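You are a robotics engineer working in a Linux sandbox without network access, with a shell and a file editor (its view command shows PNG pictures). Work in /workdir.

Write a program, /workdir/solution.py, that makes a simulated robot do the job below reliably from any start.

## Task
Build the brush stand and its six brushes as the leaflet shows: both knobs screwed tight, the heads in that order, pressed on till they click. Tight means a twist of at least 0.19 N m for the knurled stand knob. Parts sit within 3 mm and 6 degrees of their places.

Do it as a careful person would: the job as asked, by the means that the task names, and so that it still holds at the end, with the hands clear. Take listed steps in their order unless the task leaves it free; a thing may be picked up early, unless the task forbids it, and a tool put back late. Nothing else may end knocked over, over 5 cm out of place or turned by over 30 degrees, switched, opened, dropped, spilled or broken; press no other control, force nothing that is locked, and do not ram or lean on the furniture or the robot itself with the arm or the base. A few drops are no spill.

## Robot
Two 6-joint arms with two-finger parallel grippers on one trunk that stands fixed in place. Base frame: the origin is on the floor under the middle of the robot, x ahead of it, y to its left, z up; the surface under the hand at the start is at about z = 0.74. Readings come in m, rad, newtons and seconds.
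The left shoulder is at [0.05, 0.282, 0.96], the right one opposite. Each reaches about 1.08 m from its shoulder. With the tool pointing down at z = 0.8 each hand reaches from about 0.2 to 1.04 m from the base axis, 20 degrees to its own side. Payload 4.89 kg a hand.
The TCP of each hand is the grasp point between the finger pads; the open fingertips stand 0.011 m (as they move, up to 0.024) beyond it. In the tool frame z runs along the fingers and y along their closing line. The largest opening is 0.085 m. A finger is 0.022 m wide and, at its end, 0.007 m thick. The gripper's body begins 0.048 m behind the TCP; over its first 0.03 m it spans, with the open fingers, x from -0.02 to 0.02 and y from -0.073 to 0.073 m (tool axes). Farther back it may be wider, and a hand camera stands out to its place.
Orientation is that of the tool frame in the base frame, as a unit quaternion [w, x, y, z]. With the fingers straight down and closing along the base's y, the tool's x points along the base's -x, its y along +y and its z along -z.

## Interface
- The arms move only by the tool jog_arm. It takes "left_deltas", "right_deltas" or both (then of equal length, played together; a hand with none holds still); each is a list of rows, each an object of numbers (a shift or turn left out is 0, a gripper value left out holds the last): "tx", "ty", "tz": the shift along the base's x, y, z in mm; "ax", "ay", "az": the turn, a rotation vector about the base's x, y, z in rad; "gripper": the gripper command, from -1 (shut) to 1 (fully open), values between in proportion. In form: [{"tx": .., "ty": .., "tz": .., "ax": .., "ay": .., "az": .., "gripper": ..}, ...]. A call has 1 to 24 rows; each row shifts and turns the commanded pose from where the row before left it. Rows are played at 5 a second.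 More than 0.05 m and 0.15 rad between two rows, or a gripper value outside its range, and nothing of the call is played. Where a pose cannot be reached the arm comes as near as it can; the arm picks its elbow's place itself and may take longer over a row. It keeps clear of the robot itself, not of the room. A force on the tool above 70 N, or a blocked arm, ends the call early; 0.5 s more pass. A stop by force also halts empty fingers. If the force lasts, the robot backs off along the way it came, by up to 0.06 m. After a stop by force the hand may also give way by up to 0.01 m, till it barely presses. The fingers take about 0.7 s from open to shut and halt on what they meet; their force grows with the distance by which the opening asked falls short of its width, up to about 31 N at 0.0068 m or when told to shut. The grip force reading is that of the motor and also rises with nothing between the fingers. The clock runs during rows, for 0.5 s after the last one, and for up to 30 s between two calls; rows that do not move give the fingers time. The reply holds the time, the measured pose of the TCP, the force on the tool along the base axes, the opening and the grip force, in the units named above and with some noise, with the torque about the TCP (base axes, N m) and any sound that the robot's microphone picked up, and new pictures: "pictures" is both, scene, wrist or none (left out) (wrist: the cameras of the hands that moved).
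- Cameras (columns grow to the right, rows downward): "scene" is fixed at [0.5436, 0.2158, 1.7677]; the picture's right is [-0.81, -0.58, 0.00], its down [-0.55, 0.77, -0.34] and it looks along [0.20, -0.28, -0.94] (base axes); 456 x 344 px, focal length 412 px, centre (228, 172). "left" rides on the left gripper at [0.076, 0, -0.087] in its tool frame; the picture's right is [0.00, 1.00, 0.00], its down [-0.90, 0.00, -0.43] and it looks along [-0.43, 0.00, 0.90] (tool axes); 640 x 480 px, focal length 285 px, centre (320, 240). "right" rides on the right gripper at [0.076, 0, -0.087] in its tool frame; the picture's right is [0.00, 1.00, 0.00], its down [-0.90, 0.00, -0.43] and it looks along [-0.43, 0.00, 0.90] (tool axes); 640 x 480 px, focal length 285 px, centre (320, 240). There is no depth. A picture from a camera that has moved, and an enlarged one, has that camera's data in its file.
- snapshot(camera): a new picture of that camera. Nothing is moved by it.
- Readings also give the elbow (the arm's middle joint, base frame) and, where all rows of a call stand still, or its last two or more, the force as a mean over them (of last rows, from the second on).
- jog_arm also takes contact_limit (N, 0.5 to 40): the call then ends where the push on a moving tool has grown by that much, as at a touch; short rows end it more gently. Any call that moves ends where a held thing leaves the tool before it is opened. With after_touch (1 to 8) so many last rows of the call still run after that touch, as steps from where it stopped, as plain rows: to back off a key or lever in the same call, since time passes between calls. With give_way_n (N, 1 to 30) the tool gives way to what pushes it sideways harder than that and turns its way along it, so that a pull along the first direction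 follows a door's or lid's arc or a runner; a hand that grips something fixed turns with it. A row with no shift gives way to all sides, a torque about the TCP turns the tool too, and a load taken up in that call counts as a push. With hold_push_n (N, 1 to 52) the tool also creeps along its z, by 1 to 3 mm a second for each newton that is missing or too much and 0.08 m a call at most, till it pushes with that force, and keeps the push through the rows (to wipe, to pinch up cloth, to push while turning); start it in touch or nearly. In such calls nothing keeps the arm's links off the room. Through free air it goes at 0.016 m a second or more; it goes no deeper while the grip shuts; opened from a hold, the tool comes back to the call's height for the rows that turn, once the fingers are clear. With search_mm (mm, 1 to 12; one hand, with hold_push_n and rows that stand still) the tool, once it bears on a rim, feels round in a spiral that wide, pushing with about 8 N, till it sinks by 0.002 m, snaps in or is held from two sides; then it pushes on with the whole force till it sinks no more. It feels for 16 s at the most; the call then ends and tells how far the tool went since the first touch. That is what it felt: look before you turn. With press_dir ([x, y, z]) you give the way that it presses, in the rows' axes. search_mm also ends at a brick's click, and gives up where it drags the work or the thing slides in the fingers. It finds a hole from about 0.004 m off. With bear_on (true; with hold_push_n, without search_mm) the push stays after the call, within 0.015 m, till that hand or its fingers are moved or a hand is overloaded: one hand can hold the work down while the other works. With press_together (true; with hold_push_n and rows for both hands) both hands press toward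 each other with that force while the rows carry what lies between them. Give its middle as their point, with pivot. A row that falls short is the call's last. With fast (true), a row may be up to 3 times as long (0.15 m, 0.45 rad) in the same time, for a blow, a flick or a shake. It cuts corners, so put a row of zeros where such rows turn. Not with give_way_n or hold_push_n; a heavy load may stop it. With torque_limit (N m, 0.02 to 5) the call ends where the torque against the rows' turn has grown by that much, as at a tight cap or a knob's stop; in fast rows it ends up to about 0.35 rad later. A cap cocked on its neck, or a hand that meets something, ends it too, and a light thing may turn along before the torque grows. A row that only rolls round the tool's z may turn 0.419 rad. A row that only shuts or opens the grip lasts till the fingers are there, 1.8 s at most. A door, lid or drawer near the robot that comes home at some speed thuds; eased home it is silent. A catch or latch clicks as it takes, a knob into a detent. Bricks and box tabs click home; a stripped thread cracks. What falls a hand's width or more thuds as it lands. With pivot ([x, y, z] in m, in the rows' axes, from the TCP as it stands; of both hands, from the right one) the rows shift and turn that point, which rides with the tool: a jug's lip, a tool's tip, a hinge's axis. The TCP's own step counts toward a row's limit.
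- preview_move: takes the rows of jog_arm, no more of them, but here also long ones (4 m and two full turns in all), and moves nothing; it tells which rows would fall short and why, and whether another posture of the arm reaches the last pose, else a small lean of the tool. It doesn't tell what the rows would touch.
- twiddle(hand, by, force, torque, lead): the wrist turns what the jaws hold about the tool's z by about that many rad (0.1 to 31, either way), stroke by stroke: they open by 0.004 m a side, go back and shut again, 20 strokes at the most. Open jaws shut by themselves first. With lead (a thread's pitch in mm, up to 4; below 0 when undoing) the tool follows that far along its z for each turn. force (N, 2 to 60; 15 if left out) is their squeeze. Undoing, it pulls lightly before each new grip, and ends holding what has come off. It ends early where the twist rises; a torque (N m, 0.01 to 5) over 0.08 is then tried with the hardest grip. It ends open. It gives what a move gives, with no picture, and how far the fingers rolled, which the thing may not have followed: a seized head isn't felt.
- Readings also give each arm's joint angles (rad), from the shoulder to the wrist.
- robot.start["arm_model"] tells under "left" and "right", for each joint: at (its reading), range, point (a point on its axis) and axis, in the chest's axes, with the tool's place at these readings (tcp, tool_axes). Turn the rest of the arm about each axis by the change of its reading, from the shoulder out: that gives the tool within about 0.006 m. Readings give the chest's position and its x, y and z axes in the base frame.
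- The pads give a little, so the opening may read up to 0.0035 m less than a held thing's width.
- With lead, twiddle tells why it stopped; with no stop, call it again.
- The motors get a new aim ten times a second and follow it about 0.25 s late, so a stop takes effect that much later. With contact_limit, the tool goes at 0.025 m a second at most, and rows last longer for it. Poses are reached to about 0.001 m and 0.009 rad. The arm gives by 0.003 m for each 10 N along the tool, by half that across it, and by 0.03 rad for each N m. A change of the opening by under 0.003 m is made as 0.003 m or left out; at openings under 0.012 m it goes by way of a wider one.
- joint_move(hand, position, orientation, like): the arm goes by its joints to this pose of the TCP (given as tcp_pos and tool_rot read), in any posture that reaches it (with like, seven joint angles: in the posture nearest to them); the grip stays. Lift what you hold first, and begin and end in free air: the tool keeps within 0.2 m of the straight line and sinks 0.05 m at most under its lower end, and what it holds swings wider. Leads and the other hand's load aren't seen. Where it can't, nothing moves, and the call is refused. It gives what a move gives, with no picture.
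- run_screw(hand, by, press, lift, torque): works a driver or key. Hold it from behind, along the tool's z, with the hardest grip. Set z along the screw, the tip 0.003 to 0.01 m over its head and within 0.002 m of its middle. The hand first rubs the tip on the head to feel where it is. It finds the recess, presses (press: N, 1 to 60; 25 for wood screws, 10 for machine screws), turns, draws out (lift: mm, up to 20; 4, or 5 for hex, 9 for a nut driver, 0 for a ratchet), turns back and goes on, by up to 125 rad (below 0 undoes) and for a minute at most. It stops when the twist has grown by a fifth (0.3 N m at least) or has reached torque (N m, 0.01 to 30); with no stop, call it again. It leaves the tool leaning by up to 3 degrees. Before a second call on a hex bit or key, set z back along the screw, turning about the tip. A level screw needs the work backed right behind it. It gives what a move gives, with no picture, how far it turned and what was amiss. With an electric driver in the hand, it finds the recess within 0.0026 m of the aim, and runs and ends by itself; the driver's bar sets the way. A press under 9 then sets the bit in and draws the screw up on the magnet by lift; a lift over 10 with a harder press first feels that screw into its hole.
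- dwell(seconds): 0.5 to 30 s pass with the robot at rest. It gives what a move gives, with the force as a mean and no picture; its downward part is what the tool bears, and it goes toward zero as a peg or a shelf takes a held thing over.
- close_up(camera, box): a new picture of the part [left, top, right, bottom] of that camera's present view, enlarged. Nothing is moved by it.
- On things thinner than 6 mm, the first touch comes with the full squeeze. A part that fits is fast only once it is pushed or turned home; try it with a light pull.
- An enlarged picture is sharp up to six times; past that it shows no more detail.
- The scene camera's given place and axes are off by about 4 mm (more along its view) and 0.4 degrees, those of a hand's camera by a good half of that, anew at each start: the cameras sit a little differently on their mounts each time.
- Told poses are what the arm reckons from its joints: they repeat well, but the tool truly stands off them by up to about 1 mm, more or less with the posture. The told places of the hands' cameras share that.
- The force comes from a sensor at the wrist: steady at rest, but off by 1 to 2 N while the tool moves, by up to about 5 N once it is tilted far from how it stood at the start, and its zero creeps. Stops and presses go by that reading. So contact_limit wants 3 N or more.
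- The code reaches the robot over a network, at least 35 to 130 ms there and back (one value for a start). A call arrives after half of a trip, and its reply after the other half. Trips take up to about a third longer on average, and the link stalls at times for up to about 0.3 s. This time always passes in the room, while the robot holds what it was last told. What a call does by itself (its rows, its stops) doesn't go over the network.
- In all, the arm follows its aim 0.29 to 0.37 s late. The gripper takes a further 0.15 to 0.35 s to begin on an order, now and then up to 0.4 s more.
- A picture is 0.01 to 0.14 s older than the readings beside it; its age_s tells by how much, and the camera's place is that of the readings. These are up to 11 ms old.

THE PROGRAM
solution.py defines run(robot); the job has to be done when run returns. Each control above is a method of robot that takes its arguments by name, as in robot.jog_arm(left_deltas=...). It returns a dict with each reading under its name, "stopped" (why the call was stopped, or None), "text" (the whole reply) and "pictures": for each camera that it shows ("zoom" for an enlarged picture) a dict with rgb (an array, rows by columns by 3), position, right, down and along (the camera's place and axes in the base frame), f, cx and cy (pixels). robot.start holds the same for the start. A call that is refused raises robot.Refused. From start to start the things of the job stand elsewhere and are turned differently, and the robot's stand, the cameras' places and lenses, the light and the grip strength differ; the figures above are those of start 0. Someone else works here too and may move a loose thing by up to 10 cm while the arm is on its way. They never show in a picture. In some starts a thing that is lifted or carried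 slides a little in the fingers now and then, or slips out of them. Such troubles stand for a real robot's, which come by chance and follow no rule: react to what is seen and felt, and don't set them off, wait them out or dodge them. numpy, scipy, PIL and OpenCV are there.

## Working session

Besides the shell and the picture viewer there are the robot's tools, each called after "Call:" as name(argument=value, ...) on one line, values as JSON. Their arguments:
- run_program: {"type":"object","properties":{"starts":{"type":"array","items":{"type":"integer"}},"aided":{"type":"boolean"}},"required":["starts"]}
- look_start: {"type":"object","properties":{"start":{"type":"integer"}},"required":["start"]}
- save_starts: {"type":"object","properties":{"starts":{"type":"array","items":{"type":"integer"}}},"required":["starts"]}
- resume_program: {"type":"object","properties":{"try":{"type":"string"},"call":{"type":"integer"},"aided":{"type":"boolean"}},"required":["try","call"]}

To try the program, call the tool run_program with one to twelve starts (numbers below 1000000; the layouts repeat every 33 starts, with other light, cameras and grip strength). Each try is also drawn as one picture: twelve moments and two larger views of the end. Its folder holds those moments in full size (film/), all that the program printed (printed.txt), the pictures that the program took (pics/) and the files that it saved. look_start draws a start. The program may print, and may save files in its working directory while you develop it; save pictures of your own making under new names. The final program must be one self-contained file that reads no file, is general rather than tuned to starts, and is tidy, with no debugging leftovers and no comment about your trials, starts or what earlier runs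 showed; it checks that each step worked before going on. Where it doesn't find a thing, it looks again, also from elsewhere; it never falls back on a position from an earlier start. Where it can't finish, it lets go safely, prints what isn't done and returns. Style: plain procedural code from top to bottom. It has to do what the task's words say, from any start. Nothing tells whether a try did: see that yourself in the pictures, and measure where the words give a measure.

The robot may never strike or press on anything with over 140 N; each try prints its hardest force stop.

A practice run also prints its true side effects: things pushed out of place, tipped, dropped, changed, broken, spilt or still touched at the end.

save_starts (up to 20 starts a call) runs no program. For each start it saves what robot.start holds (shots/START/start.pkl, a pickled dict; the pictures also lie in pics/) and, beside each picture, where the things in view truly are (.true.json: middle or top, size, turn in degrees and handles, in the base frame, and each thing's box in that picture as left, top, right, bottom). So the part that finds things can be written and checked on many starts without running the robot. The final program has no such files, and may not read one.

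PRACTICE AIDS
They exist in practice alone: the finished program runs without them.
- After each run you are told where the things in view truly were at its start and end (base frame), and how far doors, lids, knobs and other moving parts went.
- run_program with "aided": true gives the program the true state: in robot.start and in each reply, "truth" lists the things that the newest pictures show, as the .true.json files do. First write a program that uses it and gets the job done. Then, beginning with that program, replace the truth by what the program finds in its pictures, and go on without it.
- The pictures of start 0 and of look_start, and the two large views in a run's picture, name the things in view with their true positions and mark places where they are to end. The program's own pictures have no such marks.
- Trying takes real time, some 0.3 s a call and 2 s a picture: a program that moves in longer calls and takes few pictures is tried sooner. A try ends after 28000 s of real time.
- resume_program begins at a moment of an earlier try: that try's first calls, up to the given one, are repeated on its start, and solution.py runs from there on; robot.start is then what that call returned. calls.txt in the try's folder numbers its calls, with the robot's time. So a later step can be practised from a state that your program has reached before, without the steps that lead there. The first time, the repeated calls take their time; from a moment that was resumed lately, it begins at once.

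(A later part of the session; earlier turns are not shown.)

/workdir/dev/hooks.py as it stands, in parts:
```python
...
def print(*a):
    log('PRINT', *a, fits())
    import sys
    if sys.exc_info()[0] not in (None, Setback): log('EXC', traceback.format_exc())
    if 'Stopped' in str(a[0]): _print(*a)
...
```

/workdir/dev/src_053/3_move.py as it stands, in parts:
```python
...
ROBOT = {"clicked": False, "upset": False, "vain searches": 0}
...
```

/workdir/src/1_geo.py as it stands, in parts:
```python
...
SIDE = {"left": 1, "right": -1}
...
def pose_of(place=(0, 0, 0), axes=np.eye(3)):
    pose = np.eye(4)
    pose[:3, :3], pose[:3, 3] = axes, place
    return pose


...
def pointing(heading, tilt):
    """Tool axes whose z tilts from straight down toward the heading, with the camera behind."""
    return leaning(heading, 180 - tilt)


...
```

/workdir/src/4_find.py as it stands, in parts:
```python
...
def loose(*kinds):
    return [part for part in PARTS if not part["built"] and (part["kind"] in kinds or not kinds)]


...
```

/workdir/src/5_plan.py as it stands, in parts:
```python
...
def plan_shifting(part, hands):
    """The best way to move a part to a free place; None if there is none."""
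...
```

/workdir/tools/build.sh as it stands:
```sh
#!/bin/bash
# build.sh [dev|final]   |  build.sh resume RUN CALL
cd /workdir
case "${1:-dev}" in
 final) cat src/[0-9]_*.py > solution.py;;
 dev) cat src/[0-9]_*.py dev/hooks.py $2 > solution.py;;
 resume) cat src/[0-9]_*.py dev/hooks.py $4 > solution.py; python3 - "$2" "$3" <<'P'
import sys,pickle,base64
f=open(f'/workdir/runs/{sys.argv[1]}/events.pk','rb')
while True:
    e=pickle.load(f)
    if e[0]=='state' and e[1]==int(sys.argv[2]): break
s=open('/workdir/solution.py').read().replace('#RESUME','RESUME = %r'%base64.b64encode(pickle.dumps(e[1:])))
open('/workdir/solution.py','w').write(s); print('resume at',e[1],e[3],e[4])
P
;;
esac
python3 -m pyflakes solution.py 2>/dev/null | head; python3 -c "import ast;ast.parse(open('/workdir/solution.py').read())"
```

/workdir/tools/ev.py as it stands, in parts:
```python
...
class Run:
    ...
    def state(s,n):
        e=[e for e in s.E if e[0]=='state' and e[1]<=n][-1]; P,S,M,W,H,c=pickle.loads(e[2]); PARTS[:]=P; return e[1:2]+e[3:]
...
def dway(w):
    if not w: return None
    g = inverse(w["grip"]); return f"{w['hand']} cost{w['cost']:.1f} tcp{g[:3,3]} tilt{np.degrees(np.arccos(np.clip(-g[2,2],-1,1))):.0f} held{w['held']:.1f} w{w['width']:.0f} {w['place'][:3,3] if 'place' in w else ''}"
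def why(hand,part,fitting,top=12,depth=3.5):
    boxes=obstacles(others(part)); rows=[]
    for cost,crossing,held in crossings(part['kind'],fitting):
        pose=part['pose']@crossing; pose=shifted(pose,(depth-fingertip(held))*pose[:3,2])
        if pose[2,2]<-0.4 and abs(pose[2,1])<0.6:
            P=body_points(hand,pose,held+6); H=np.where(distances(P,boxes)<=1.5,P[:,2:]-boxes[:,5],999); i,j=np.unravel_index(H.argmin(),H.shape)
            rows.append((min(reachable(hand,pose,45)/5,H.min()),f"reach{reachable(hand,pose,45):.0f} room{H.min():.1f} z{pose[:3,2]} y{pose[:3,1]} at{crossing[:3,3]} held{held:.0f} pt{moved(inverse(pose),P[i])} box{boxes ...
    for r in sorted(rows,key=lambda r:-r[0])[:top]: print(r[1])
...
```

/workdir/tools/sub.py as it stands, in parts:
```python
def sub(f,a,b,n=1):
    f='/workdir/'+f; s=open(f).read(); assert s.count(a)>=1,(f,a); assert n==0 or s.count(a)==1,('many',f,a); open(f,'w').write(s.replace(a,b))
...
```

```bash
cd /workdir; grep -E "PRINT|get_at|GAVE UP|plan_|search|inspect" runs/054_start1056/log.txt | cut -c1-170 | head -50; cat src/5_plan.py
```

```text
 106    108  inspect -> right post True 0.93 [  69.5 -251.5  -19.4] h-40 l0.4 
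 106    108  plan_fitting -> ['right'] right cost0.2 tcp[-8.8 -0.  45.8] tilt45 held16.0 w30 
 114    121  PRINT forced drop post travel 2 [  52. -150.   23.]
 115    122 PRINT Setback: dropped 
 119    128  inspect -> right post False 0.18 [  52.4 -149.7   23.4] h-35 l0.5 
 119    128  search post [  52.6 -149.8   51.4]
 138    131  search -> ['[  70. -308.  -20.] h0 l0.0', '[  58.3 -175.1  -12.9] h92 l90.1'] cpu12.3
 138    131 PRINT Setback: the post was not where it had been 0.99[ 0.4  0.  -0.8]0.3 0.98[  6.7   1.2 -13.9]0.2 0.78[-0.4  0.5  0.5]1.5 0.34[-5.6 -0.9 10.2]3.9 0.33[-0.1
 138    131  plan_fitting -> ['left', 'right'] None 
 142    150  inspect -> right post True 1.24 [  58.7 -174.6  -11.8] h92 l90.2 
 142    150  plan_fitting -> ['right'] None 
 142    150  plan_fitting -> ['left'] None 
 142    150  get_at post
 142    150   plan_shifting -> post ['left', 'right'] None 
 142    150   plan_shifting -> post ['right'] None 
 142    150   plan_shifting -> post ['left'] None 
 142    150   plan_pushing -> post ('right', array([ 57.6, -81.8,   7.2]), array([ -0., -25.,   0.])) cpu4.1
 147    168  plan_fitting -> ['left', 'right'] None 
 151    174  inspect -> right post True 1.22 [  57.3 -196.1  -11.9] h91 l90.1 
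 151    174  plan_fitting -> ['right'] None 
 151    174  plan_fitting -> ['left'] None 
 151    174  get_at post
 151    174   plan_shifting -> post ['left', 'right'] None 
 151    174   plan_shifting -> post ['right'] None 
 151    174   plan_shifting -> post ['left'] None 
 151    174   plan_pushing -> post None cpu3.8
 151    174 PRINT Setback: the post cannot be got at 1.00[-0.3 -0.   0.3]1.2 0.37[-3.8 -1.   3.1]3.3 0.37[-4.8  0.5  3.7]0.7 0.32[-3.8  0.9  1.6]6.8 0.25[ 0.3 -4.8  8.3]7
 157    191  inspect -> right post True 0.90 [  70.  -307.7  -19.7] h-52 l0.3 
 157    191  plan_fitting -> ['right'] right cost0.2 tcp[-6. -0. 43.] tilt45 held16.0 w30 
 183    234  inspect -> right post True 0.90 [  0.3 154.9  -9.5] h-29 l0.2 
 183    234  plan_fitting -> ['left', 'right'] None 
 187    240  inspect -> right post True 1.20 [  57.6 -196.1  -11.8] h91 l90.2 
 187    240  plan_fitting -> ['right'] None 
 187    240  plan_fitting -> ['left'] None 
 187    240  get_at post
 187    240   plan_shifting -> post ['left', 'right'] None 
 187    240   plan_shifting -> post ['right'] None 
 187    240   plan_shifting -> post ['left'] None 
 187    240   plan_pushing -> post None cpu3.6
 187    240 PRINT Setback: the post cannot be got at 0.99[ 0.7 -0.1 -0.6]0.6 0.34[-1.5 -0.3  1.4]7.4 0.25[-1.7  1.4  5. ]7.7 0.22[ 6.4 -0.6 -4.1]3.8 0.23[-0.5  4.3  0.4]2
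 189    250  plan_fitting -> ['left', 'right'] None 
 193    254  inspect -> right post True 1.25 [  57.7 -196.2  -11.6] h90 l90.5 
 193    254  plan_fitting -> ['right'] None 
 193    254  plan_fitting -> ['left'] None 
 193    254  get_at post
 193    254   plan_shifting -> post ['left', 'right'] None 
 193    254   plan_shifting -> post ['right'] None 
 193    254   plan_shifting -> post ['left'] None 
 193    254   plan_pushing -> post None 
 193    254 PRINT Setback: the post cannot be got at 0.92[1.8 0.1 0.3]0.3 0.48[ 0.4 -4.3 -2.6]0.7 0.41[-1.8 -0.8 -3. ]1.6 0.35[ 0.3 -2.2 -9. ]6.9 0.29[7.6 0.7 1.1]2.7 0.9


# ---------------------------------------------------------------- Planning grips

@functools.cache
def spins(kind):
    """The turns about its axis after which a part is the same."""
    return [pose_of(axes=turn(Z, angle)) for angle in range(0, 360, {"post": 90, "rail": 180}.get(kind, 10))]


def clear(hand, pose, width, boxes, margin=1.5):
    return headroom(body_points(hand, pose, width), boxes, margin) > 1.1


def reachable(hand, pose, lift):
    return min(reach(hand, pose), reach(hand, shifted(pose, lift * Z)))


def awkwardness(hand, pose):
    """A cost for a tool pose: it grows with the turn and tilt of the closing line, as the reach runs out, and for a
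    hand that cannot see."""
    turned, tilted = np.arccos(np.clip(pose[1, 1], -1, 1)), abs(pose[2, 1])
    return turned / 4 + 4 * tilted + 10 / (max(reach(hand, pose), 0) + 10) + 3 * (EYES[hand] != hand)


@functools.cache
def crossings(kind, for_fitting):
    """Tool poses in a part's frame that have the fingers either side of it and the TCP level with its axis, each
    with a cost and the width between the fingers. Any that holds it will do for shifting a part."""
    (tilts, heights), held, size = GRIPS[kind], SHAPES[kind]["width"], SHAPES[kind]["corners"][:, 2].max()
    middles, radii = beads(kind)
    stations = [(height, held) for height in heights]
    if not for_fitting and kind == "knob":
        tilts, stations = (45, 135, 0, 30, 55, 125, 150, 15, 165, 90, 180), [(9, held)]
    elif not for_fitting and kind in HEADS:
        tilts = (80, 65, 95, 50, 110, 125)
        stations = [(height, 2 * radii[abs(middles[:, 2] - height) < 11].max())
                    for height in (5, 0, -4, 12, middles[radii[7:].argmax() + 7, 2])]
    elif not for_fitting and kind != "rail":
        tilts, stations = (80, 65, 95, 50, 110, 125), [(share * size, held) for share in (0.5, 0.25, 0.7)]
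    ways = [(0.3 * first + 0.4 * second, pose_of(height * Z, pointing(90 * (kind == "rail"), tilt)), width)
            for first, tilt in enumerate(tilts) for second, (height, width) in enumerate(stations)]
    if not for_fitting and kind == "knob":
        # Held toward the near end, it can be tipped by a quarter turn without the pads meeting the ground.
        ways = [(cost, shifted(pose, -5 * np.sign(round(pose[2, 2], 2)) * Z), width) for cost, pose, width in ways]
        ways += [(cost + 1, shifted(pose, aside * X), width)
                 for cost, pose, width in ways for aside in (4, -4) if abs(pose[2, 2]) > 0.9]
    if not for_fitting and kind == "rail":
        # Out of a gap it may only be had by an end.
        ways += [(cost + 2, shifted(pose, end * Y), width) for cost, pose, width in ways for end in (156, -156)]
    elif not for_fitting and size < 72:
        # Beside a wall it may only be had by its two ends, off centre or askew.
        offsets = [(0, 0), (5, 0), (-5, 0)] + list(itertools.product((0, 3, -3), (11, -11))) * (kind in HEADS)
        for aside, skew in offsets:
            pose = pose_of((0, aside, size / 2), np.column_stack([Y, Z, X]) @ turn(Z, skew))
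            ways.append((3 + abs(aside) / 5 + abs(skew) / 6, pose, size))
    flips = [pose_of(axes=turn(Z, angle)) for angle in ((0,) if for_fitting else (0, 180))]
    return [(cost, spin @ pose @ flip, width) for cost, pose, width in ways for spin in spins(kind) for flip in flips]


def grips(hand, part, boxes, for_fitting, margin=1.5):
    """Yields ways to take a part without touching the boxes, best first."""
    kind, options = part["kind"], []
    for cost, crossing, held in crossings(kind, for_fitting):
        pose = part["pose"] @ crossing
        if pose[2, 2] < -0.4 and abs(pose[2, 1]) < 0.6 and reach(hand, pose) > -15:
            options.append((cost + awkwardness(hand, pose), pose, held))
    depths = (8, 6.5, 5.5, 4.5, 3.5)
    if for_fitting and kind != "rail" and part["pose"][2, 2] > 0.9:
        depths = (13, 10, 8) if kind == "knob" else (16, 12)
    elif kind in ("post", "handle", "rail"):
        depths += (2, 0.5, -1, -2.5, -4)
    elif kind in HEADS:
        depths += (2.5, 1.5)
    for cost, crossing, held in sorted(options, key=lambda option: option[0]):
        # A slanting pad reaches past the part's axis with its corner.
        slant = abs(crossing[:3, :3].T @ part["pose"][:3, 2])
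        lengthwise = slant[1] > 0.9
        poses = [shifted(crossing, (depth - fingertip(held)) * crossing[:3, 2]) for depth in depths
                 if depth > 3 or lengthwise or depth * slant[0] + 11 * slant[2] > 4.5]
        poses = [pose for pose in poses if reachable(hand, pose, 45) > 3]
        if not poses or not clear(hand, poses[-1], held, boxes, margin):
            continue
        around = boxes if lengthwise else np.vstack([boxes, obstacles([part])])
        for pose, width in itertools.product(poses, held + np.array([14, 9, 3 + 2 * margin, 22])):
            if width < 85 and clear(hand, pose, width, around, margin) and clear(hand, pose, held, boxes, margin):
                yield {"hand": hand, "cost": cost, "grip": inverse(pose) @ part["pose"], "held": held, "width": width}
                break


def placing(kind, way, target, boxes):
    """The best of the target's like poses in which a part so held can be set, and its cost; None if none."""
    hand, options = way["hand"], []
    for spin in spins(kind):
        pose = target @ spin @ inverse(way["grip"])
        if pose[2, 2] < -0.2 and reachable(hand, pose, 75 if kind == "handle" else 35) > 3:
            options.append((awkwardness(hand, pose), target @ spin, pose))
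    for cost, like, pose in sorted(options, key=lambda option: option[0])[:9]:
        if all(clear(hand, pose, way["held"] + more, boxes, 1) for more in (4, 10)):
            return like, cost
    return None


def plan_fitting(part, target, hands):
    """The best way to take a part straight to its target; None if there is none."""
    boxes, ways = obstacles(others(part)), []
    for hand in hands:
        for way in itertools.islice(grips(hand, part, boxes, True), 12):
            placed = placing(part["kind"], way, target, boxes)
            if placed:
                ways.append(way | {"cost": way["cost"] + placed[1]})
                break
    return min(ways, key=lambda way: way["cost"], default=None)


def free_places(part, upright):
    """Yields poses, nearest first, in which a part could rest on the mat's open front, within both hands' reach."""
    kind, boxes = part["kind"], obstacles(PARTS)
    boxes, (middles, radii) = boxes[boxes[:, 5] > MAT], beads(kind)
    if upright:
        height, choices = SHAPES[kind]["middle"], [np.eye(3)]
    else:
        height = attitudes(kind)[0][0]
        choices = [leaning(heading, 85 if kind in HEADS else 90) for heading in (0, 45, -45, 90, -90, 180)]
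    spots = [np.array([x, y - STAND["left"][1, 3], MAT + height])
             for x in (-165, -150, -80) for y in range(-210, 211, 15)]
    spots.sort(key=lambda spot: abs(spot[1] - part["pose"][1, 3]) / 3 + spot[0])
    for room, spot in itertools.product((18, 9), spots):
        for pose in (resting(kind, spot, axes) for axes in choices):
            places = moved(pose, middles)
            gap = np.min(distances(places, boxes) - radii[:, None])
            if gap > room and over(MAT_BOX, places) and places[:, 0].min() > -185:
                yield pose


def rests(part):
    """The lots of places to try for a part, best first: the rail has its supports; a knob is stood up if it can be."""
    if part["kind"] == "rail":
        return [[pose_of(RAIL_REST)]]
    ways = (True, False) if part["kind"] == "knob" else (False,)
    return [list(itertools.islice(free_places(part, upright), 12)) for upright in ways]


def setting_down(part, way, places, above=1):
    """The first of the places on which a part so held can be set, from so many mm above; None if none."""
    boxes = obstacles(others(part))
    for place in places:
        placed = placing(part["kind"], way, shifted(place, above * Z), boxes)
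        if placed:
            return placed[0]
    return None


def plan_shifting(part, hands):
    """The best way to move a part to a free place; None if there is none."""
    boxes, lots = obstacles(others(part)), rests(part)
    for margin, above in ((1.5, 1), (0.5, 1), (0.5, 9)):
        ways = [way for hand in hands for way in itertools.islice(grips(hand, part, boxes, False, margin), 30)]
        for places, way in itertools.product(lots, sorted(ways, key=lambda way: way["cost"])):
            place = setting_down(part, way, places, above)
            if place is not None:
                return way | {"place": place}
    return None


def can_be_taken(part, parts):
    return any(next(grips(hand, part, obstacles(parts), False), None) for hand in SIDE)


def can_slide(part, direction, distance):
    """Whether a part can slide that far on its ground without meeting anything or nearing the table's edge."""
    middles, radii = beads(part["kind"])
    boxes, level = obstacles(others(part)), ground(centre(part))
    walls = boxes[boxes[:, 5] > level + 2]
    path = [moved(part["pose"], middles) + step * direction for step in (0, *np.linspace(5, distance, 8))]
    gaps = np.array([np.min(distances(places, walls) - radii[:, None], axis=0) for places in path])
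    safe = over(WORK_AREA, path[-1]) and path[-1][:, 0].min() > TABLE_EDGE + 40
    free = np.all(gaps > np.minimum(gaps[0], 2) - 1.5)
    return safe and free and ground(centre(part) + (distance + 15) * direction) == level


def pushers(part, direction, distance):
    """Yields the hands and tool poses from which shut fingers can push a part that far."""
    middles, radii = beads(part["kind"])
    places, boxes = moved(part["pose"], middles), obstacles(others(part))
    spot = np.average(places, axis=0, weights=radii ** 2)
    behind = spot - (np.max((spot - places) @ direction + radii) + 17) * direction
    leans = [(0, 0), (12, 0), (25, 0), (0, 30), (0, -30), (-15, 40), (-15, -40)]
    for (outward, sideways), aside, roll in itertools.product(leans, (0, 6, -6), (0, 180, 90, -90)):
        axes = turn(Y, -outward) @ turn(X, sideways) @ pointing(heading_of(direction) + roll, 0)
        tip = behind + aside * np.cross(Z, direction)
        tip[2] = max(ground(tip), ground(spot)) + 3 + 11 * abs(axes[2, 0]) + 6.5 * abs(axes[2, 1])
        if tip[2] < centre(part)[2] + 0.7 * radii.max():
            start = pose_of(tip - fingertip(0) * axes[:, 2], axes)
            path = [shifted(start, step * direction) for step in np.linspace(0, distance + 6, 9)]
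            for hand in SIDE:
                within_reach = min(reachable(hand, start, 45), reachable(hand, path[-1], 45)) > 3
                if within_reach and all(clear(hand, step, 0, boxes) for step in path):
                    yield hand, start


def plan_pushing(part):
    """A way to push a part from where it cannot be taken to where it can, or else toward the stand's nearer end, as
    (hand, tool pose, shift); None if there is none."""
    directions = [turn(Z, heading) @ X for heading in range(0, 360, 15)]
    directions.sort(key=lambda direction: -abs(direction @ part["pose"][:3, 2]))
    outward = None
    for distance in (25, 50, 75, 100):
        feasible = []
        for direction in directions:
            pusher = can_slide(part, direction, distance) and next(pushers(part, direction, distance), None)
            pushed = part | {"pose": shifted(part["pose"], (distance - 6) * direction)}
            if pusher and can_be_taken(pushed, others(part)):
                return *pusher, distance * direction
            if pusher:
                feasible.append(direction)
                if direction[1] * np.sign(centre(part)[1]) > 0.9 and abs(centre(part)[1]) < 190:
                    outward = *pusher, distance * direction
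        directions = feasible
    return outward
```

```bash
cd /workdir; python3 - <<'P'
exec(open('tools/sub.py').read())
sub('src/5_plan.py','for share in (0.5, 0.25, 0.7)]','for share in (0.5, 0.25, 0.7, 0.1)]')
P
sed -n 1,60p tools/ev.py; awk 'length>120' src/*.py
```

```text
import sys,glob,pickle,os
exec(open('/workdir/tools/off.py').read())
def events(run):
    f=open(f'/workdir/runs/{run}/events.pk','rb'); out=[]
    while True:
        try: out.append(pickle.load(f))
        except Exception: return out
class Run:
    def __init__(s,run):
        if not os.path.exists(f'/workdir/runs/{run}'): run=os.path.basename(sorted(glob.glob(f'/workdir/runs/{run}*'))[-1])
        s.run=run; s.E=events(run); s.meta={e[1]:e for e in s.E if e[0]=='pic'}; s.ref=[e for e in s.E if e[0]=='refine']; s.use()
        fs=sorted((f for f in glob.glob(f'/workdir/runs/{run}/pics/*.png') if not os.path.basename(f).startswith('000')),key=lambda f:int(os.path.basename(f).split('_')[0])); s.files=dict(zip(sorted(s.meta)[::-1],fs[::-1])); assert len(fs)>=len(s.meta),(len(fs),len(s.meta))
    def use(s):
        c=[e for e in s.E if e[0]=='cal'][-1]; STAND.update(c[1]); MOUNT.update(c[2]); WHITE.update(c[3])
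    def pic(s,n):
        f=[s.files[n]]
        p={'holding':any(e[1]=='look_at_grip' and n in e[6] for e in s.ref)}|s.meta[n][2]; p['raw']=cv2.imread(f[0])[:,:,::-1].astype(np.float32); p['n']=n; p['tool']=s.meta[n][3]; return develop(p)
    def state(s,n):
        e=[e for e in s.E if e[0]=='state' and e[1]<=n][-1]; P,S,M,W,H,c=pickle.loads(e[2]); PARTS[:]=P; return e[1:2]+e[3:]
    def show(s,n,which=-1,before=False):
        p=s.pic(n); R=[e for e in s.ref if n in e[6]]
        items=[(R[which][2],R[which][3 if before else 4])] if R else []
        im=draw(p,items); cv2.putText(im,f"{n} {R[which][1][:7]} {R[which][5]:.2f}" if R else str(n),(5,25),0,0.8,(0,0,255),2); return im
def dway(w):
    if not w: return None
    g = inverse(w["grip"]); return f"{w['hand']} cost{w['cost']:.1f} tcp{g[:3,3]} tilt{np.degrees(np.arccos(np.clip(-g[2,2],-1,1))):.0f} held{w['held']:.1f} w{w['width']:.0f} {w['place'][:3,3] if 'place' in w else ''}"
def why(hand,part,fitting,top=12,depth=3.5):
    boxes=obstacles(others(part)); rows=[]
    for cost,crossing,held in crossings(part['kind'],fitting):
        pose=part['pose']@crossing; pose=shifted(pose,(depth-fingertip(held))*pose[:3,2])
        if pose[2,2]<-0.4 and abs(pose[2,1])<0.6:
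            P=body_points(hand,pose,held+6); H=np.where(distances(P,boxes)<=1.5,P[:,2:]-boxes[:,5],999); i,j=np.unravel_index(H.argmin(),H.shape)
            rows.append((min(reachable(hand,pose,45)/5,H.min()),f"reach{reachable(hand,pose,45):.0f} room{H.min():.1f} z{pose[:3,2]} y{pose[:3,1]} at{crossing[:3,3]} held{held:.0f} pt{moved(inverse(pose),P[i])} box{boxes[j]}"))
    for r in sorted(rows,key=lambda r:-r[0])[:top]: print(r[1])
if __name__=='__main__':
    r=Run(sys.argv[1]); ims=[]
    for a in sys.argv[4:]:
        n,*m=a.split(':'); m=m[0] if m else ''
        ims.append(cv2.cvtColor(r.pic(int(n))['raw'].astype(np.uint8),cv2.COLOR_RGB2BGR) if m=='r' else r.show(int(n),int(m.strip('b') or -1),m.endswith('b')))
    mont(ims,int(sys.argv[2]),float(sys.argv[3]))
```

```bash
cd /workdir; python3 - <<'P'
exec(open('/workdir/tools/ev.py').read().split("if __name__")[0])
import time
r=Run('054_start1056'); print(r.state(190))
ROBOT.setdefault('vain searches',0)
p=[p for p in loose('post')][0]; print(p['pose'][:3,3], p['pose'][:3,2])
def tool(h): return pose_of((-200,SIDE[h]*470,250),pointing(0,0))
t=time.time(); print(dway(plan_shifting(p,SIDE)), time.time()-t)
why('right',p,False,5)
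P
```

```text
(189, 'post', np.float64(-155.0))
[  57.59 -196.14  -11.77] [-0.02  1.   -0.  ]
right cost2.3 tcp[-18.87   0.     5.65] tilt95 held16.0 w30 [-178.     -0.09  -11.  ] 0.36659860610961914
reach78 room4.0 z[-0.    0.08 -1.  ] y[-1.   -0.02  0.  ] at[0.  0.  7.3] held16 pt[11.   11.   24.24] box[-30.   0. 171. 370.   0. -20.]
reach78 room4.0 z[-0.    0.08 -1.  ] y[1.   0.02 0.  ] at[0.  0.  7.3] held16 pt[-11.    11.    24.24] box[-30.   0. 171. 370.   0. -20.]
reach94 room1.4 z[-0.01  0.34 -0.94] y[-1.   -0.02  0.  ] at[0.  0.  7.3] held16 pt[11.   11.   24.24] box[-30.   0. 171. 370.   0. -20.]
reach94 room1.4 z[-0.01  0.34 -0.94] y[1.   0.02 0.  ] at[0.  0.  7.3] held16 pt[-11.    11.    24.24] box[-30.   0. 171. 370.   0. -20.]
reach60 room-0.6 z[ 0.   -0.18 -0.98] y[-1.   -0.02  0.  ] at[0.  0.  7.3] held16 pt[-11.    19.67   7.57] box[  0.    0.   37.5 175.    0.    0. ]
```

```bash
cd /workdir; tools/build.sh dev dev/x_drop2.py
```

```text
(no output)
```

Call:
run_program(starts=[1056,1064,1065,1066,1067,1068,1069,1070])

```text
start 1056: the program ran to its end; ended at 1197 s after 693 calls; force stops 0; side effects: none; picture: runs/055_start1056/film.png
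truly, at the start (base frame, m): brush rail middle [0.921, 0.0, 0.772], turned -90.0 degrees; square stand post middle [0.886, -0.252, 0.794], turned -90.0 degrees; square stand post middle [0.886, -0.308, 0.794], turned -90.0 degrees; brush handle middle [0.766, 0.31, 0.81], turned -90.0 degrees; brush handle middle [0.766, 0.25, 0.81], turned -90.0 degrees; brush handle middle [0.826, 0.31, 0.81], turned -90.0 degrees; brush handle middle [0.826, 0.25, 0.81], turned -90.0 degrees; brush handle middle [0.886, 0.31, 0.81], turned -90.0 degrees; brush handle middle [0.886, 0.25, 0.81], turned -90.0 degrees; knurled stand knob middle [0.749, -0.308, 0.767], turned 102.0 degrees; knurled stand knob middle [0.97, -0.335, 0.749], turned 121.0 degrees; powder brush head middle [0.713, 0.287, 0.773], turned -80.0 degrees; blusher brush head middle [0.734, 0.145, 0.77], turned 151.0 degrees; buffing brush head middle [0.642, -0.073, 0.77], turned 103.0 degrees; highlighter brush head middle [0.635, 0.06, 0.769], turned 14.0 degrees; blending brush head middle [0.639, -0.184, 0.766], turned 72.0 degrees
truly, at the end (base frame, m): brush rail middle [0.816, -0.001, 0.827], turned -90.0 degrees; square stand post middle [0.816, 0.155, 0.804], turned -180.0 degrees; square stand post middle [0.816, -0.155, 0.804], turned -90.0 degrees; brush handle middle [0.816, -0.066, 0.82], turned -124.0 degrees; brush handle middle [0.816, -0.11, 0.82], turned -101.0 degrees; brush handle middle [0.816, 0.022, 0.82], turned -87.0 degrees; brush handle middle [0.816, -0.022, 0.82], turned -100.0 degrees; brush handle middle [0.816, 0.11, 0.82], turned -89.0 degrees; brush handle middle [0.816, 0.066, 0.821], turned -37.0 degrees; knurled stand knob middle [0.749, -0.308, 0.767], turned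 102.0 degrees; knurled stand knob middle [0.97, -0.335, 0.749], turned 121.0 degrees; powder brush head middle [0.709, 0.286, 0.772], turned -135.0 degrees; blusher brush head middle [0.736, 0.149, 0.77], turned 88.0 degrees; buffing brush head middle [0.646, -0.072, 0.769], turned 40.0 degrees; highlighter brush head middle [0.636, 0.057, 0.769], turned -57.0 degrees; blending brush head middle [0.639, -0.182, 0.766], turned 74.0 degrees

start 1064: the program ran to its end; ended at 451 s after 272 calls; force stops 0; side effects: none; picture: runs/055_start1064/film.png
truly, at the start (base frame, m): brush rail middle [0.921, 0.0, 0.772], turned -90.0 degrees; square stand post middle [0.886, -0.252, 0.794], turned -90.0 degrees; square stand post middle [0.886, -0.308, 0.794], turned -90.0 degrees; brush handle middle [0.766, 0.31, 0.81], turned -90.0 degrees; brush handle middle [0.766, 0.25, 0.81], turned -90.0 degrees; brush handle middle [0.826, 0.31, 0.81], turned -90.0 degrees; brush handle middle [0.826, 0.25, 0.81], turned -90.0 degrees; brush handle middle [0.886, 0.31, 0.81], turned -90.0 degrees; brush handle middle [0.886, 0.25, 0.81], turned -90.0 degrees; knurled stand knob middle [0.621, -0.061, 0.767], turned -23.0 degrees; knurled stand knob middle [0.901, -0.379, 0.749], turned -164.0 degrees; powder brush head middle [0.715, -0.151, 0.772], turned -42.0 degrees; blusher brush head middle [0.629, 0.24, 0.77], turned -115.0 degrees; buffing brush head middle [0.674, -0.218, 0.769], turned 78.0 degrees; highlighter brush head middle [0.74, -0.275, 0.769], turned -29.0 degrees; blending brush head middle [0.626, 0.099, 0.766], turned 128.0 degrees
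truly, at the end (base frame, m): brush rail middle [0.921, 0.0, 0.772], turned -90.0 degrees; square stand post middle [0.816, 0.155, 0.804], turned -91.0 degrees; square stand post middle [0.657, 0.051, 0.766], turned -45.0 degrees; brush handle middle [0.766, 0.31, 0.81], turned -90.0 degrees; brush handle middle [0.766, 0.25, 0.81], turned -90.0 degrees; brush handle middle [0.826, 0.31, 0.81], turned -90.0 degrees; brush handle middle [0.826, 0.25, 0.81], turned -90.0 degrees; brush handle middle [0.886, 0.31, 0.81], turned -90.0 degrees; brush handle middle [0.886, 0.25, 0.81], turned -90.0 degrees; knurled stand knob middle [0.621, -0.061, 0.767], turned -23.0 degrees; knurled stand knob middle [0.901, -0.379, 0.749], turned -164.0 degrees; powder brush head middle [0.715, -0.151, 0.772], turned -42.0 degrees; blusher brush head middle [0.629, 0.24, 0.77], turned -115.0 degrees; buffing brush head middle [0.674, -0.218, 0.769], turned 78.0 degrees; highlighter brush head middle [0.74, -0.275, 0.769], turned -29.0 degrees; blending brush head middle [0.626, 0.099, 0.766], turned 128.0 degrees
Stopped. Not done: post, rail, knob, knob, handle, handle, handle, handle, handle, handle, powder head, blusher head, buffing head, highlighter head, blending head, concealer head

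start 1065: the program ran to its end; ended at 352 s after 215 calls; force stops 0; side effects: none; picture: runs/055_start1065/film.png
truly, at the start (base frame, m): brush rail middle [0.921, 0.0, 0.772], turned -90.0 degrees; square stand post middle [0.886, -0.252, 0.794], turned -90.0 degrees; square stand post middle [0.886, -0.308, 0.794], turned -90.0 degrees; brush handle middle [0.766, 0.31, 0.81], turned -90.0 degrees; brush handle middle [0.766, 0.25, 0.81], turned -90.0 degrees; brush handle middle [0.826, 0.31, 0.81], turned -90.0 degrees; brush handle middle [0.826, 0.25, 0.81], turned -90.0 degrees; brush handle middle [0.886, 0.31, 0.81], turned -90.0 degrees; brush handle middle [0.886, 0.25, 0.81], turned -90.0 degrees; knurled stand knob middle [0.728, -0.402, 0.749], turned 41.0 degrees; knurled stand knob middle [0.668, -0.275, 0.767], turned 154.0 degrees; powder brush head middle [0.714, -0.159, 0.773], turned 136.0 degrees; blusher brush head middle [0.71, 0.215, 0.77], turned -144.0 degrees; buffing brush head middle [0.815, -0.262, 0.77], turned -129.0 degrees; highlighter brush head middle [0.654, 0.041, 0.769], turned 14.0 degrees; blending brush head middle [0.802, -0.325, 0.766], turned 47.0 degrees
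truly, at the end (base frame, m): brush rail middle [0.921, 0.0, 0.772], turned -90.0 degrees; square stand post middle [0.657, -0.216, 0.766], turned -34.0 degrees; square stand post middle [0.886, -0.308, 0.794], turned -90.0 degrees; brush handle middle [0.886, 0.25, 0.81], turned -90.0 degrees; knurled stand knob middle [0.728, -0.402, 0.749], turned 41.0 degrees; knurled stand knob middle [0.668, -0.275, 0.767], turned 154.0 degrees; powder brush head middle [0.711, -0.162, 0.772], turned -169.0 degrees; buffing brush head middle [0.817, -0.264, 0.769], turned -67.0 degrees; highlighter brush head middle [0.654, 0.044, 0.769], turned 85.0 degrees; blending brush head middle [0.802, -0.323, 0.766], turned 83.0 degrees; concealer brush head middle [0.939, 0.191, 0.765], turned -100.0 degrees
Stopped. Not done: post, post, rail, knob, knob, handle, handle, handle, handle, handle, handle, powder head, blusher head, buffing head, highlighter head, blending head, concealer head

start 1066: the program ran to its end; ended at 1068 s after 696 calls; force stops 0; side effects: none; picture: runs/055_start1066/film.png
truly, at the start (base frame, m): brush rail middle [0.921, 0.05, 0.772], turned -90.0 degrees; square stand post middle [0.886, -0.202, 0.794], turned -90.0 degrees; square stand post middle [0.886, -0.258, 0.794], turned -90.0 degrees; brush handle middle [0.766, 0.36, 0.81], turned -90.0 degrees; brush handle middle [0.766, 0.3, 0.81], turned -90.0 degrees; brush handle middle [0.826, 0.36, 0.81], turned -90.0 degrees; brush handle middle [0.826, 0.3, 0.81], turned -90.0 degrees; brush handle middle [0.886, 0.36, 0.81], turned -90.0 degrees; brush handle middle [0.886, 0.3, 0.81], turned -90.0 degrees; knurled stand knob middle [0.75, 0.062, 0.767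], turned -1.0 degrees; knurled stand knob middle [0.734, -0.158, 0.767], turned -13.0 degrees; powder brush head middle [0.637, 0.295, 0.773], turned -82.0 degrees; blusher brush head middle [0.669, 0.081, 0.77], turned 159.0 degrees; buffing brush head middle [0.641, 0.175, 0.769], turned -18.0 degrees; highlighter brush head middle [0.733, 0.153, 0.769], turned 147.0 degrees; blending brush head middle [0.927, -0.149, 0.766], turned -88.0 degrees
truly, at the end (base frame, m): brush rail middle [0.817, 0.05, 0.827], turned -90.0 degrees; square stand post middle [0.816, -0.105, 0.804], turned -90.0 degrees; square stand post middle [0.816, 0.205, 0.804], turned -90.0 degrees; brush handle middle [0.816, -0.016, 0.82], turned -34.0 degrees; brush handle middle [0.816, -0.06, 0.82], turned -116.0 degrees; brush handle middle [0.816, 0.072, 0.82], turned -109.0 degrees; brush handle middle [0.816, 0.028, 0.82], turned -88.0 degrees; brush handle middle [0.816, 0.16, 0.82], turned -103.0 degrees; brush handle middle [0.816, 0.116, 0.821], turned -88.0 degrees; knurled stand knob middle [0.75, 0.062, 0.767], turned -1.0 degrees; knurled stand knob middle [0.734, -0.158, 0.767], turned -13.0 degrees; powder brush head middle [0.641, 0.294, 0.772], turned -39.0 degrees; blusher brush head middle [0.669, 0.081, 0.77], turned 159.0 degrees; buffing brush head middle [0.641, 0.175, 0.769], turned -18.0 degrees; highlighter brush head middle [0.733, 0.153, 0.769], turned 147.0 degrees; blending brush head middle [0.664, -0.15, 0.766], turned -89.0 degrees

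start 1067: the program ran to its end; ended at 807 s after 512 calls; force stops 0; side effects: none; picture: runs/055_start1067/film.png
truly, at the start (base frame, m): brush rail middle [0.921, 0.0, 0.772], turned -90.0 degrees; square stand post middle [0.886, -0.252, 0.794], turned -90.0 degrees; square stand post middle [0.886, -0.308, 0.794], turned -90.0 degrees; brush handle middle [0.766, 0.31, 0.81], turned -90.0 degrees; brush handle middle [0.766, 0.25, 0.81], turned -90.0 degrees; brush handle middle [0.826, 0.31, 0.81], turned -90.0 degrees; brush handle middle [0.826, 0.25, 0.81], turned -90.0 degrees; brush handle middle [0.886, 0.31, 0.81], turned -90.0 degrees; brush handle middle [0.886, 0.25, 0.81], turned -90.0 degrees; knurled stand knob middle [0.792, -0.213, 0.767], turned -64.0 degrees; knurled stand knob middle [0.718, -0.028, 0.767], turned -75.0 degrees; powder brush head middle [0.729, -0.259, 0.773], turned 60.0 degrees; blusher brush head middle [0.731, 0.169, 0.77], turned 162.0 degrees; buffing brush head middle [0.681, -0.314, 0.769], turned -22.0 degrees; highlighter brush head middle [0.723, 0.219, 0.769], turned 122.0 degrees; blending brush head middle [0.6, 0.048, 0.748], turned 169.0 degrees
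truly, at the end (base frame, m): brush rail middle [0.816, 0.0, 0.827], turned -90.0 degrees; square stand post middle [0.816, 0.155, 0.804], turned -91.0 degrees; square stand post middle [0.816, -0.155, 0.804], turned -90.0 degrees; brush handle middle [0.816, -0.066, 0.82], turned -114.0 degrees; brush handle middle [0.816, -0.11, 0.821], turned -92.0 degrees; brush handle middle [0.816, 0.022, 0.82], turned -94.0 degrees; brush handle middle [0.816, -0.022, 0.82], turned -86.0 degrees; brush handle middle [0.816, 0.11, 0.82], turned -88.0 degrees; brush handle middle [0.816, 0.066, 0.82], turned -92.0 degrees; knurled stand knob middle [0.792, -0.213, 0.767], turned -64.0 degrees; knurled stand knob middle [0.718, -0.028, 0.767], turned -75.0 degrees; powder brush head middle [0.731, -0.259, 0.772], turned 33.0 degrees; blusher brush head middle [0.731, 0.169, 0.77], turned 162.0 degrees; buffing brush head middle [0.681, -0.314, 0.769], turned -22.0 degrees; highlighter brush head middle [0.723, 0.219, 0.769], turned 122.0 degrees; blending brush head middle [0.6, 0.048, 0.748], turned 169.0 degrees

start 1068: the program ran to its end; ended at 1023 s after 595 calls; force stops 0; side effects: none; picture: runs/055_start1068/film.png
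truly, at the start (base frame, m): brush rail middle [0.921, 0.0, 0.772], turned -90.0 degrees; square stand post middle [0.886, -0.252, 0.794], turned -90.0 degrees; square stand post middle [0.886, -0.308, 0.794], turned -90.0 degrees; brush handle middle [0.766, 0.31, 0.81], turned -90.0 degrees; brush handle middle [0.766, 0.25, 0.81], turned -90.0 degrees; brush handle middle [0.826, 0.31, 0.81], turned -90.0 degrees; brush handle middle [0.826, 0.25, 0.81], turned -90.0 degrees; brush handle middle [0.886, 0.31, 0.81], turned -90.0 degrees; brush handle middle [0.886, 0.25, 0.81], turned -90.0 degrees; knurled stand knob middle [0.74, -0.281, 0.767], turned -168.0 degrees; knurled stand knob middle [0.816, -0.206, 0.767], turned 27.0 degrees; powder brush head middle [0.674, -0.274, 0.773], turned 131.0 degrees; blusher brush head middle [0.724, 0.198, 0.77], turned 48.0 degrees; buffing brush head middle [0.831, -0.437, 0.751], turned 153.0 degrees; highlighter brush head middle [0.661, -0.009, 0.769], turned 28.0 degrees; blending brush head middle [0.663, -0.048, 0.766], turned -10.0 degrees
truly, at the end (base frame, m): brush rail middle [0.816, 0.0, 0.827], turned -90.0 degrees; square stand post middle [0.816, -0.155, 0.804], turned -91.0 degrees; square stand post middle [0.816, 0.155, 0.804], turned -88.0 degrees; brush handle middle [0.816, -0.066, 0.82], turned -12.0 degrees; brush handle middle [0.816, -0.11, 0.82], turned -104.0 degrees; brush handle middle [0.816, 0.022, 0.82], turned -94.0 degrees; brush handle middle [0.816, -0.022, 0.82], turned -94.0 degrees; brush handle middle [0.816, 0.11, 0.82], turned -86.0 degrees; brush handle middle [0.816, 0.066, 0.821], turned -95.0 degrees; knurled stand knob middle [0.74, -0.281, 0.767], turned -168.0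 degrees; knurled stand knob middle [0.816, -0.206, 0.767], turned 27.0 degrees; powder brush head middle [0.67, -0.277, 0.772], turned -175.0 degrees; blusher brush head middle [0.722, 0.201, 0.77], turned 110.0 degrees; buffing brush head middle [0.831, -0.437, 0.751], turned 153.0 degrees; highlighter brush head middle [0.659, -0.005, 0.769], turned 100.0 degrees; blending brush head middle [0.665, -0.049, 0.766], turned -9.0 degrees

start 1069: the program ran to its end; ended at 669 s after 396 calls; force stops 0; side effects: none; picture: runs/055_start1069/film.png
truly, at the start (base frame, m): brush rail middle [0.921, 0.0, 0.772], turned -90.0 degrees; square stand post middle [0.886, -0.252, 0.794], turned -90.0 degrees; square stand post middle [0.886, -0.308, 0.794], turned -90.0 degrees; brush handle middle [0.766, 0.31, 0.81], turned -90.0 degrees; brush handle middle [0.766, 0.25, 0.81], turned -90.0 degrees; brush handle middle [0.826, 0.31, 0.81], turned -90.0 degrees; brush handle middle [0.826, 0.25, 0.81], turned -90.0 degrees; brush handle middle [0.886, 0.31, 0.81], turned -90.0 degrees; brush handle middle [0.886, 0.25, 0.81], turned -90.0 degrees; knurled stand knob middle [0.828, -0.289, 0.767], turned 16.0 degrees; knurled stand knob middle [0.86, -0.384, 0.753], turned 179.0 degrees; powder brush head middle [0.732, -0.057, 0.772], turned 23.0 degrees; blusher brush head middle [0.745, 0.001, 0.77], turned -94.0 degrees; buffing brush head middle [0.683, -0.128, 0.769], turned 44.0 degrees; highlighter brush head middle [0.675, 0.299, 0.769], turned 163.0 degrees; blending brush head middle [0.604, 0.103, 0.748], turned -169.0 degrees
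truly, at the end (base frame, m): brush rail middle [0.886, -0.001, 0.768], turned -90.0 degrees; square stand post middle [0.816, -0.155, 0.804], turned 91.0 degrees; brush handle middle [0.766, 0.31, 0.81], turned -90.0 degrees; brush handle middle [0.766, 0.25, 0.81], turned -90.0 degrees; brush handle middle [0.826, 0.31, 0.81], turned -90.0 degrees; brush handle middle [0.826, 0.25, 0.81], turned -90.0 degrees; brush handle middle [0.886, 0.31, 0.81], turned -90.0 degrees; brush handle middle [0.886, 0.25, 0.81], turned -90.0 degrees; knurled stand knob middle [0.828, -0.289, 0.767], turned 16.0 degrees; knurled stand knob middle [0.86, -0.384, 0.753], turned 179.0 degrees; powder brush head middle [0.732, -0.057, 0.772], turned 23.0 degrees; blusher brush head middle [0.745, 0.001, 0.77], turned -94.0 degrees; buffing brush head middle [0.683, -0.128, 0.769], turned 44.0 degrees; highlighter brush head middle [0.675, 0.299, 0.769], turned 163.0 degrees; blending brush head middle [0.604, 0.103, 0.748], turned -169.0 degrees; concealer brush head middle [0.661, -0.074, 0.765], turned 90.0 degrees
Stopped. Not done: rail, knob, knob, handle, handle, handle, handle, handle, handle, powder head, blusher head, buffing head, highlighter head, blending head, concealer head

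start 1070: the program ran to its end; ended at 1161 s after 686 calls; force stops 0; side effects: none; picture: runs/055_start1070/film.png
truly, at the start (base frame, m): brush rail middle [0.921, 0.0, 0.772], turned -90.0 degrees; square stand post middle [0.886, -0.252, 0.794], turned -90.0 degrees; square stand post middle [0.886, -0.308, 0.794], turned -90.0 degrees; brush handle middle [0.766, 0.31, 0.81], turned -90.0 degrees; brush handle middle [0.766, 0.25, 0.81], turned -90.0 degrees; brush handle middle [0.826, 0.31, 0.81], turned -90.0 degrees; brush handle middle [0.826, 0.25, 0.81], turned -90.0 degrees; brush handle middle [0.886, 0.31, 0.81], turned -90.0 degrees; brush handle middle [0.886, 0.25, 0.81], turned -90.0 degrees; knurled stand knob middle [0.816, -0.217, 0.767], turned 103.0 degrees; knurled stand knob middle [0.842, -0.339, 0.767], turned 174.0 degrees; powder brush head middle [0.822, 0.215, 0.772], turned 99.0 degrees; blusher brush head middle [0.625, 0.247, 0.769], turned -96.0 degrees; buffing brush head middle [0.624, 0.132, 0.768], turned 81.0 degrees; highlighter brush head middle [0.704, -0.194, 0.769], turned -65.0 degrees; blending brush head middle [0.734, 0.169, 0.766], turned 103.0 degrees
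truly, at the end (base frame, m): brush rail middle [0.816, 0.0, 0.827], turned -90.0 degrees; square stand post middle [0.816, 0.155, 0.804], turned 180.0 degrees; square stand post middle [0.816, -0.155, 0.804], turned -90.0 degrees; brush handle middle [0.816, -0.066, 0.82], turned -112.0 degrees; brush handle middle [0.816, -0.11, 0.82], turned -107.0 degrees; brush handle middle [0.816, 0.022, 0.82], turned -72.0 degrees; brush handle middle [0.816, -0.022, 0.82], turned -91.0 degrees; brush handle middle [0.816, 0.11, 0.821], turned -86.0 degrees; brush handle middle [0.816, 0.066, 0.82], turned -94.0 degrees; knurled stand knob middle [0.816, -0.217, 0.767], turned 103.0 degrees; knurled stand knob middle [0.842, -0.339, 0.767], turned 174.0 degrees; powder brush head middle [0.799, 0.211, 0.772], turned 91.0 degrees; blusher brush head middle [0.625, 0.247, 0.769], turned -96.0 degrees; buffing brush head middle [0.624, 0.132, 0.768], turned 80.0 degrees; highlighter brush head middle [0.704, -0.194, 0.769], turned -65.0 degrees; blending brush head middle [0.734, 0.169, 0.766], turned 103.0 degrees
```

```bash
cd /workdir; for s in 1064 1065 1069; do echo == $s; grep -E "PRINT|get_at|GAVE UP|plan_fitting -> \['(left|right)'\]|plan_shift|search|inspect|set_down" runs/055_start$s/log.txt | cut -c1-135 | tail -n +2 | head -34; done
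```

```text
== 1064
 102    123  inspect -> right post True 0.94 [  69.6 -251.5  -19.7] h-48 l0.3 
 102    123  plan_fitting -> ['right'] right cost0.2 tcp[-8.8  0.  45.8] tilt45 held16.0 w30 
 108    136  PRINT forced drop post take 1 [  69. -251.   25.]
 109    137 PRINT Setback: dropped 
 113    142 PRINT Setback: the right hand does not hold the post 
 117    148 PRINT Setback: the right hand does not hold the post 
 125    158  inspect -> right post True 0.54 [  68.7 -251.9   -4.9] h-32 l0.4 
 125    158  plan_fitting -> ['right'] right cost0.2 tcp[-6.  0. 43.] tilt45 held16.0 w30 
 152    206  inspect -> right post True 0.90 [  0.  155.3  -9.7] h-20 l0.2 
 156    215  inspect -> right post True 0.90 [  69.4 -307.4  -19.6] h-59 l0.4 
 156    215  plan_fitting -> ['right'] right cost0.2 tcp[-6. -0. 43.] tilt45 held16.0 w30 
 164    227  PRINT forced drop post travel 2 [  30. -220.   23.]
 165    228 PRINT Setback: dropped 
 169    234  inspect -> right post False 0.25 [  30.3 -220.1   22.5] h-73 l0.3 
 169    234  search post [  30.3 -220.3   50.5]
 182    237  search -> ['[  17.9 -244.5  -11.9] h-5 l90.2'] cpu8.7
 182    237 PRINT Setback: the post was not where it had been 0.79[ 0.3 -0.4 -0.7]0.1 0.81[ 4.2 -1.1 -4.2]13.0 0.79[ 15.1  -4.1 -29.3]7
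 186    254  inspect -> right post True 1.20 [  12.8 -244.1  -12.5] h-3 l69.3 
 186    254  plan_fitting -> ['right'] right cost1.0 tcp[-17.2  -0.   49. ] tilt55 held16.0 w30 
 188    260 PRINT Setback: the post seems to have moved 0.90[-5.9  0.1 11.6]13.8 0.95[-0.3  0.2  4.4]21.4 0.93[ 12.5  -1.2 -12.9]21.7 0
 194    269  inspect -> right post True 0.74 [  13.  -244.1  -12.5] h-3 l70.5 
 194    269  plan_fitting -> ['right'] right cost0.6 tcp[-18.4   0.   49.9] tilt55 held16.0 w30 
 196    273 PRINT Setback: the post seems to have moved 0.33[ 1.6 -0.4  0.6]10.5 0.32[  1.1  -0.2 -13.2]10.4 0.33[  1.1   0.9 -32. ]14.
 202    283  inspect -> right post True 0.73 [  10.9 -244.     2.1] h-3 l89.1 
 202    283  plan_fitting -> ['right'] None 
 202    283  plan_fitting -> ['left'] None 
 202    283  get_at post
 202    283   plan_shifting -> post ['left', 'right'] right cost1.5 tcp[-17.9  -0.   49.5] tilt95 held16.0 w30 
 202    283   plan_shifting -> post ['right'] right cost1.5 tcp[-17.9  -0.   49.5] tilt95 held16.0 w30 
 213    307   set_down -> post [-165.1  -91.6   -1.1] h-90 l90.4 for [-165.   -91.8  -11. ] h-90 l90.0 
 217    314  inspect -> right post True 1.11 [-164.1  -92.8  -12. ] h-90 l89.6 
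 217    314  plan_fitting -> ['right'] None 
 217    314  plan_fitting -> ['left'] None 
 217    314  get_at post
== 1065
  97    113  plan_fitting -> ['right'] right cost0.2 tcp[-8.8 -0.  45.8] tilt45 held16.0 w30 
 105    128  PRINT forced drop post travel 3 [  48. -125.   24.]
 106    130 PRINT Setback: dropped 
 110    135  inspect -> right post False 0.16 [  48.  -125.    23.8] h47 l0.3 
 110    135  search post [  48.1 -124.9   51.8]
 133    139  search -> ['[  70. -308.  -20.] h0 l0.0', '[  51.6 -151.   -12.5] h85 l90.4', '[60.2 36.5 61.5] h90 l90.3'] cpu15.9
 133    139 PRINT Setback: the post was not where it had been 0.98[ 0.4  0.  -0.8]0.5 0.92[ 4.5  0.9 -7.8]1.7 0.76[-3.   0.2  6.5]15.4 
 138    168  inspect -> left post False 0.09 [60.2 36.5 61.5] h90 l90.3 
 138    168  search post [60.3 64.5 61.4]
 153    185  search -> ['[  70. -308.  -20.] h0 l0.0', '[  51.6 -151.   -12.5] h85 l90.4', '[98.4 32.1 34.2] h-95 l94.2'] cpu6.3
 153    185 PRINT Setback: the post was not where it had been 0.27[  4.6   4.  -13.9]8.8 0.41[-1.6  1.7  2.4]1.6 0.43[ 1.  -1.1 -1.8]0.
 158    200  inspect -> right post True 1.26 [  51.7 -151.   -12. ] h85 l89.9 
 158    200  plan_fitting -> ['right'] None 
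 158    200  plan_fitting -> ['left'] None 
 158    200  get_at post
 158    200   plan_shifting -> post ['left', 'right'] None 
 158    200   plan_shifting -> post ['right'] None 
 158    200   plan_shifting -> post ['left'] None 
 165    220  inspect -> right post True 1.24 [  59.  -106.2  -12. ] h85 l90.0 
 165    220  plan_fitting -> ['right'] None 
 165    220  plan_fitting -> ['left'] None 
 165    220  get_at post
 165    220   plan_shifting -> post ['left', 'right'] None 
 165    220   plan_shifting -> post ['right'] None 
 165    220   plan_shifting -> post ['left'] None 
 175    258  inspect -> right post True 1.18 [  48.7 -185.7  -12. ] h69 l89.8 
 175    258  plan_fitting -> ['right'] None 
 175    258  plan_fitting -> ['left'] None 
 175    258  get_at post
 175    258   plan_shifting -> post ['left', 'right'] None 
 175    258   plan_shifting -> post ['right'] None 
 175    258   plan_shifting -> post ['left'] None 
 184    280  inspect -> right post True 1.16 [  47. -192.  -12.] h62 l89.6 
 184    280  plan_fitting -> ['right'] None 
== 1069
 131    143 inspect -> right concealer head True 0.98 [ 65.8 -92.3 -11.3] h-106 l93.7 
 131    143 get_at concealer head
 131    143  plan_shifting -> concealer head ['left', 'right'] right cost4.9 tcp[-19.2  -7.   22.5] tilt90 held45.0 w59 cpu4.2
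 131    143  plan_shifting -> concealer head ['right'] right cost4.9 tcp[-19.2  -7.   22.5] tilt90 held45.0 w59 cpu3.0
 142    173  set_down -> concealer head [-178.5  -73.8  -12.1] h0 l84.7 for [-178.9  -74.2  -11.3] h0 l85.0 
 146    185  inspect -> right post True 0.93 [  69.6 -251.5  -19.6] h-54 l0.3 
 146    185  plan_fitting -> ['right'] right cost0.2 tcp[-8.8  0.  45.8] tilt45 held16.0 w30 
 152    196  PRINT forced drop post take 1 [  70. -252.   26.]
 153    198 PRINT Setback: dropped 
 157    203  inspect -> right post False 0.15 [  69.5 -251.6   25.5] h-28 l0.6 
 157    203  search post [  69.8 -251.7   53.5]
 168    207  search -> ['[  70. -308.  -20.] h0 l0.0', '[  63.1 -252.4    9.1] h-178 l105.5'] cpu7.1
 168    207 PRINT Setback: the post was not where it had been 0.72[-2.9 -0.1  8.3]7.4 0.71[-1.1 -0.   8. ]20.6 0.72[  7.2   0.2 -10.9]1
 172    220  inspect -> right post True 0.63 [  64.7 -252.3    5.9] h-178 l108.5 
 172    220  plan_fitting -> ['right'] None 
 172    220  plan_fitting -> ['left'] None 
 172    220  get_at post
 172    220   plan_shifting -> post ['left', 'right'] right cost1.1 tcp[-17.9  -0.   16.7] tilt95 held16.0 w38 
 172    220   plan_shifting -> post ['right'] right cost1.1 tcp[-17.9  -0.   16.7] tilt95 held16.0 w38 
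 183    244   set_down -> post [-184.5 -189.8  -12. ] h-45 l90.0 for [-184.8 -189.5  -11. ] h-45 l90.0 
 190    260  inspect -> right post True 1.06 [-183.8 -190.3  -11.9] h-45 l90.0 
 190    260  plan_fitting -> ['right'] right cost0.3 tcp[-19.1   0.   56.1] tilt45 held16.0 w30 
 215    306  inspect -> right post True 0.88 [ -0.4 154.9  -9.5] h-34 l0.1 
 219    313  inspect -> right post True 0.91 [  70.1 -307.8  -19.9] h-57 l0.4 
 219    313  plan_fitting -> ['right'] right cost0.2 tcp[-6. -0. 43.] tilt45 held16.0 w30 
 227    325  PRINT forced drop post travel 6 [   1. -155.   20.]
 228    327 PRINT Setback: dropped 
 232    332  inspect -> right post False 0.16 [   0.5 -155.3   19.3] h146 l0.2 
 232    332  search post [   0.5 -155.2   47.3]
 237    336  search -> ['[   8.  -155.2    8.2] h-179 l90.5'] 
 237    336 PRINT Setback: the post was not where it had been 0.42[ 1.2 -0.  -1.3]2.9 0.37[-0.2 -4.6  0.2]0.3 0.34[-1.9  0.6 -2.5]0.5 0
 242    350  inspect -> left post True 1.20 [   7.8 -155.1    8.1] h-179 l90.1 
 242    350  plan_fitting -> ['left'] left cost1.1 tcp[-19.1   0.   56.1] tilt45 held16.0 w30 
 271    403  inspect -> left post True 0.90 [  -0.6 -155.    -9.7] h-94 l0.2 
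```

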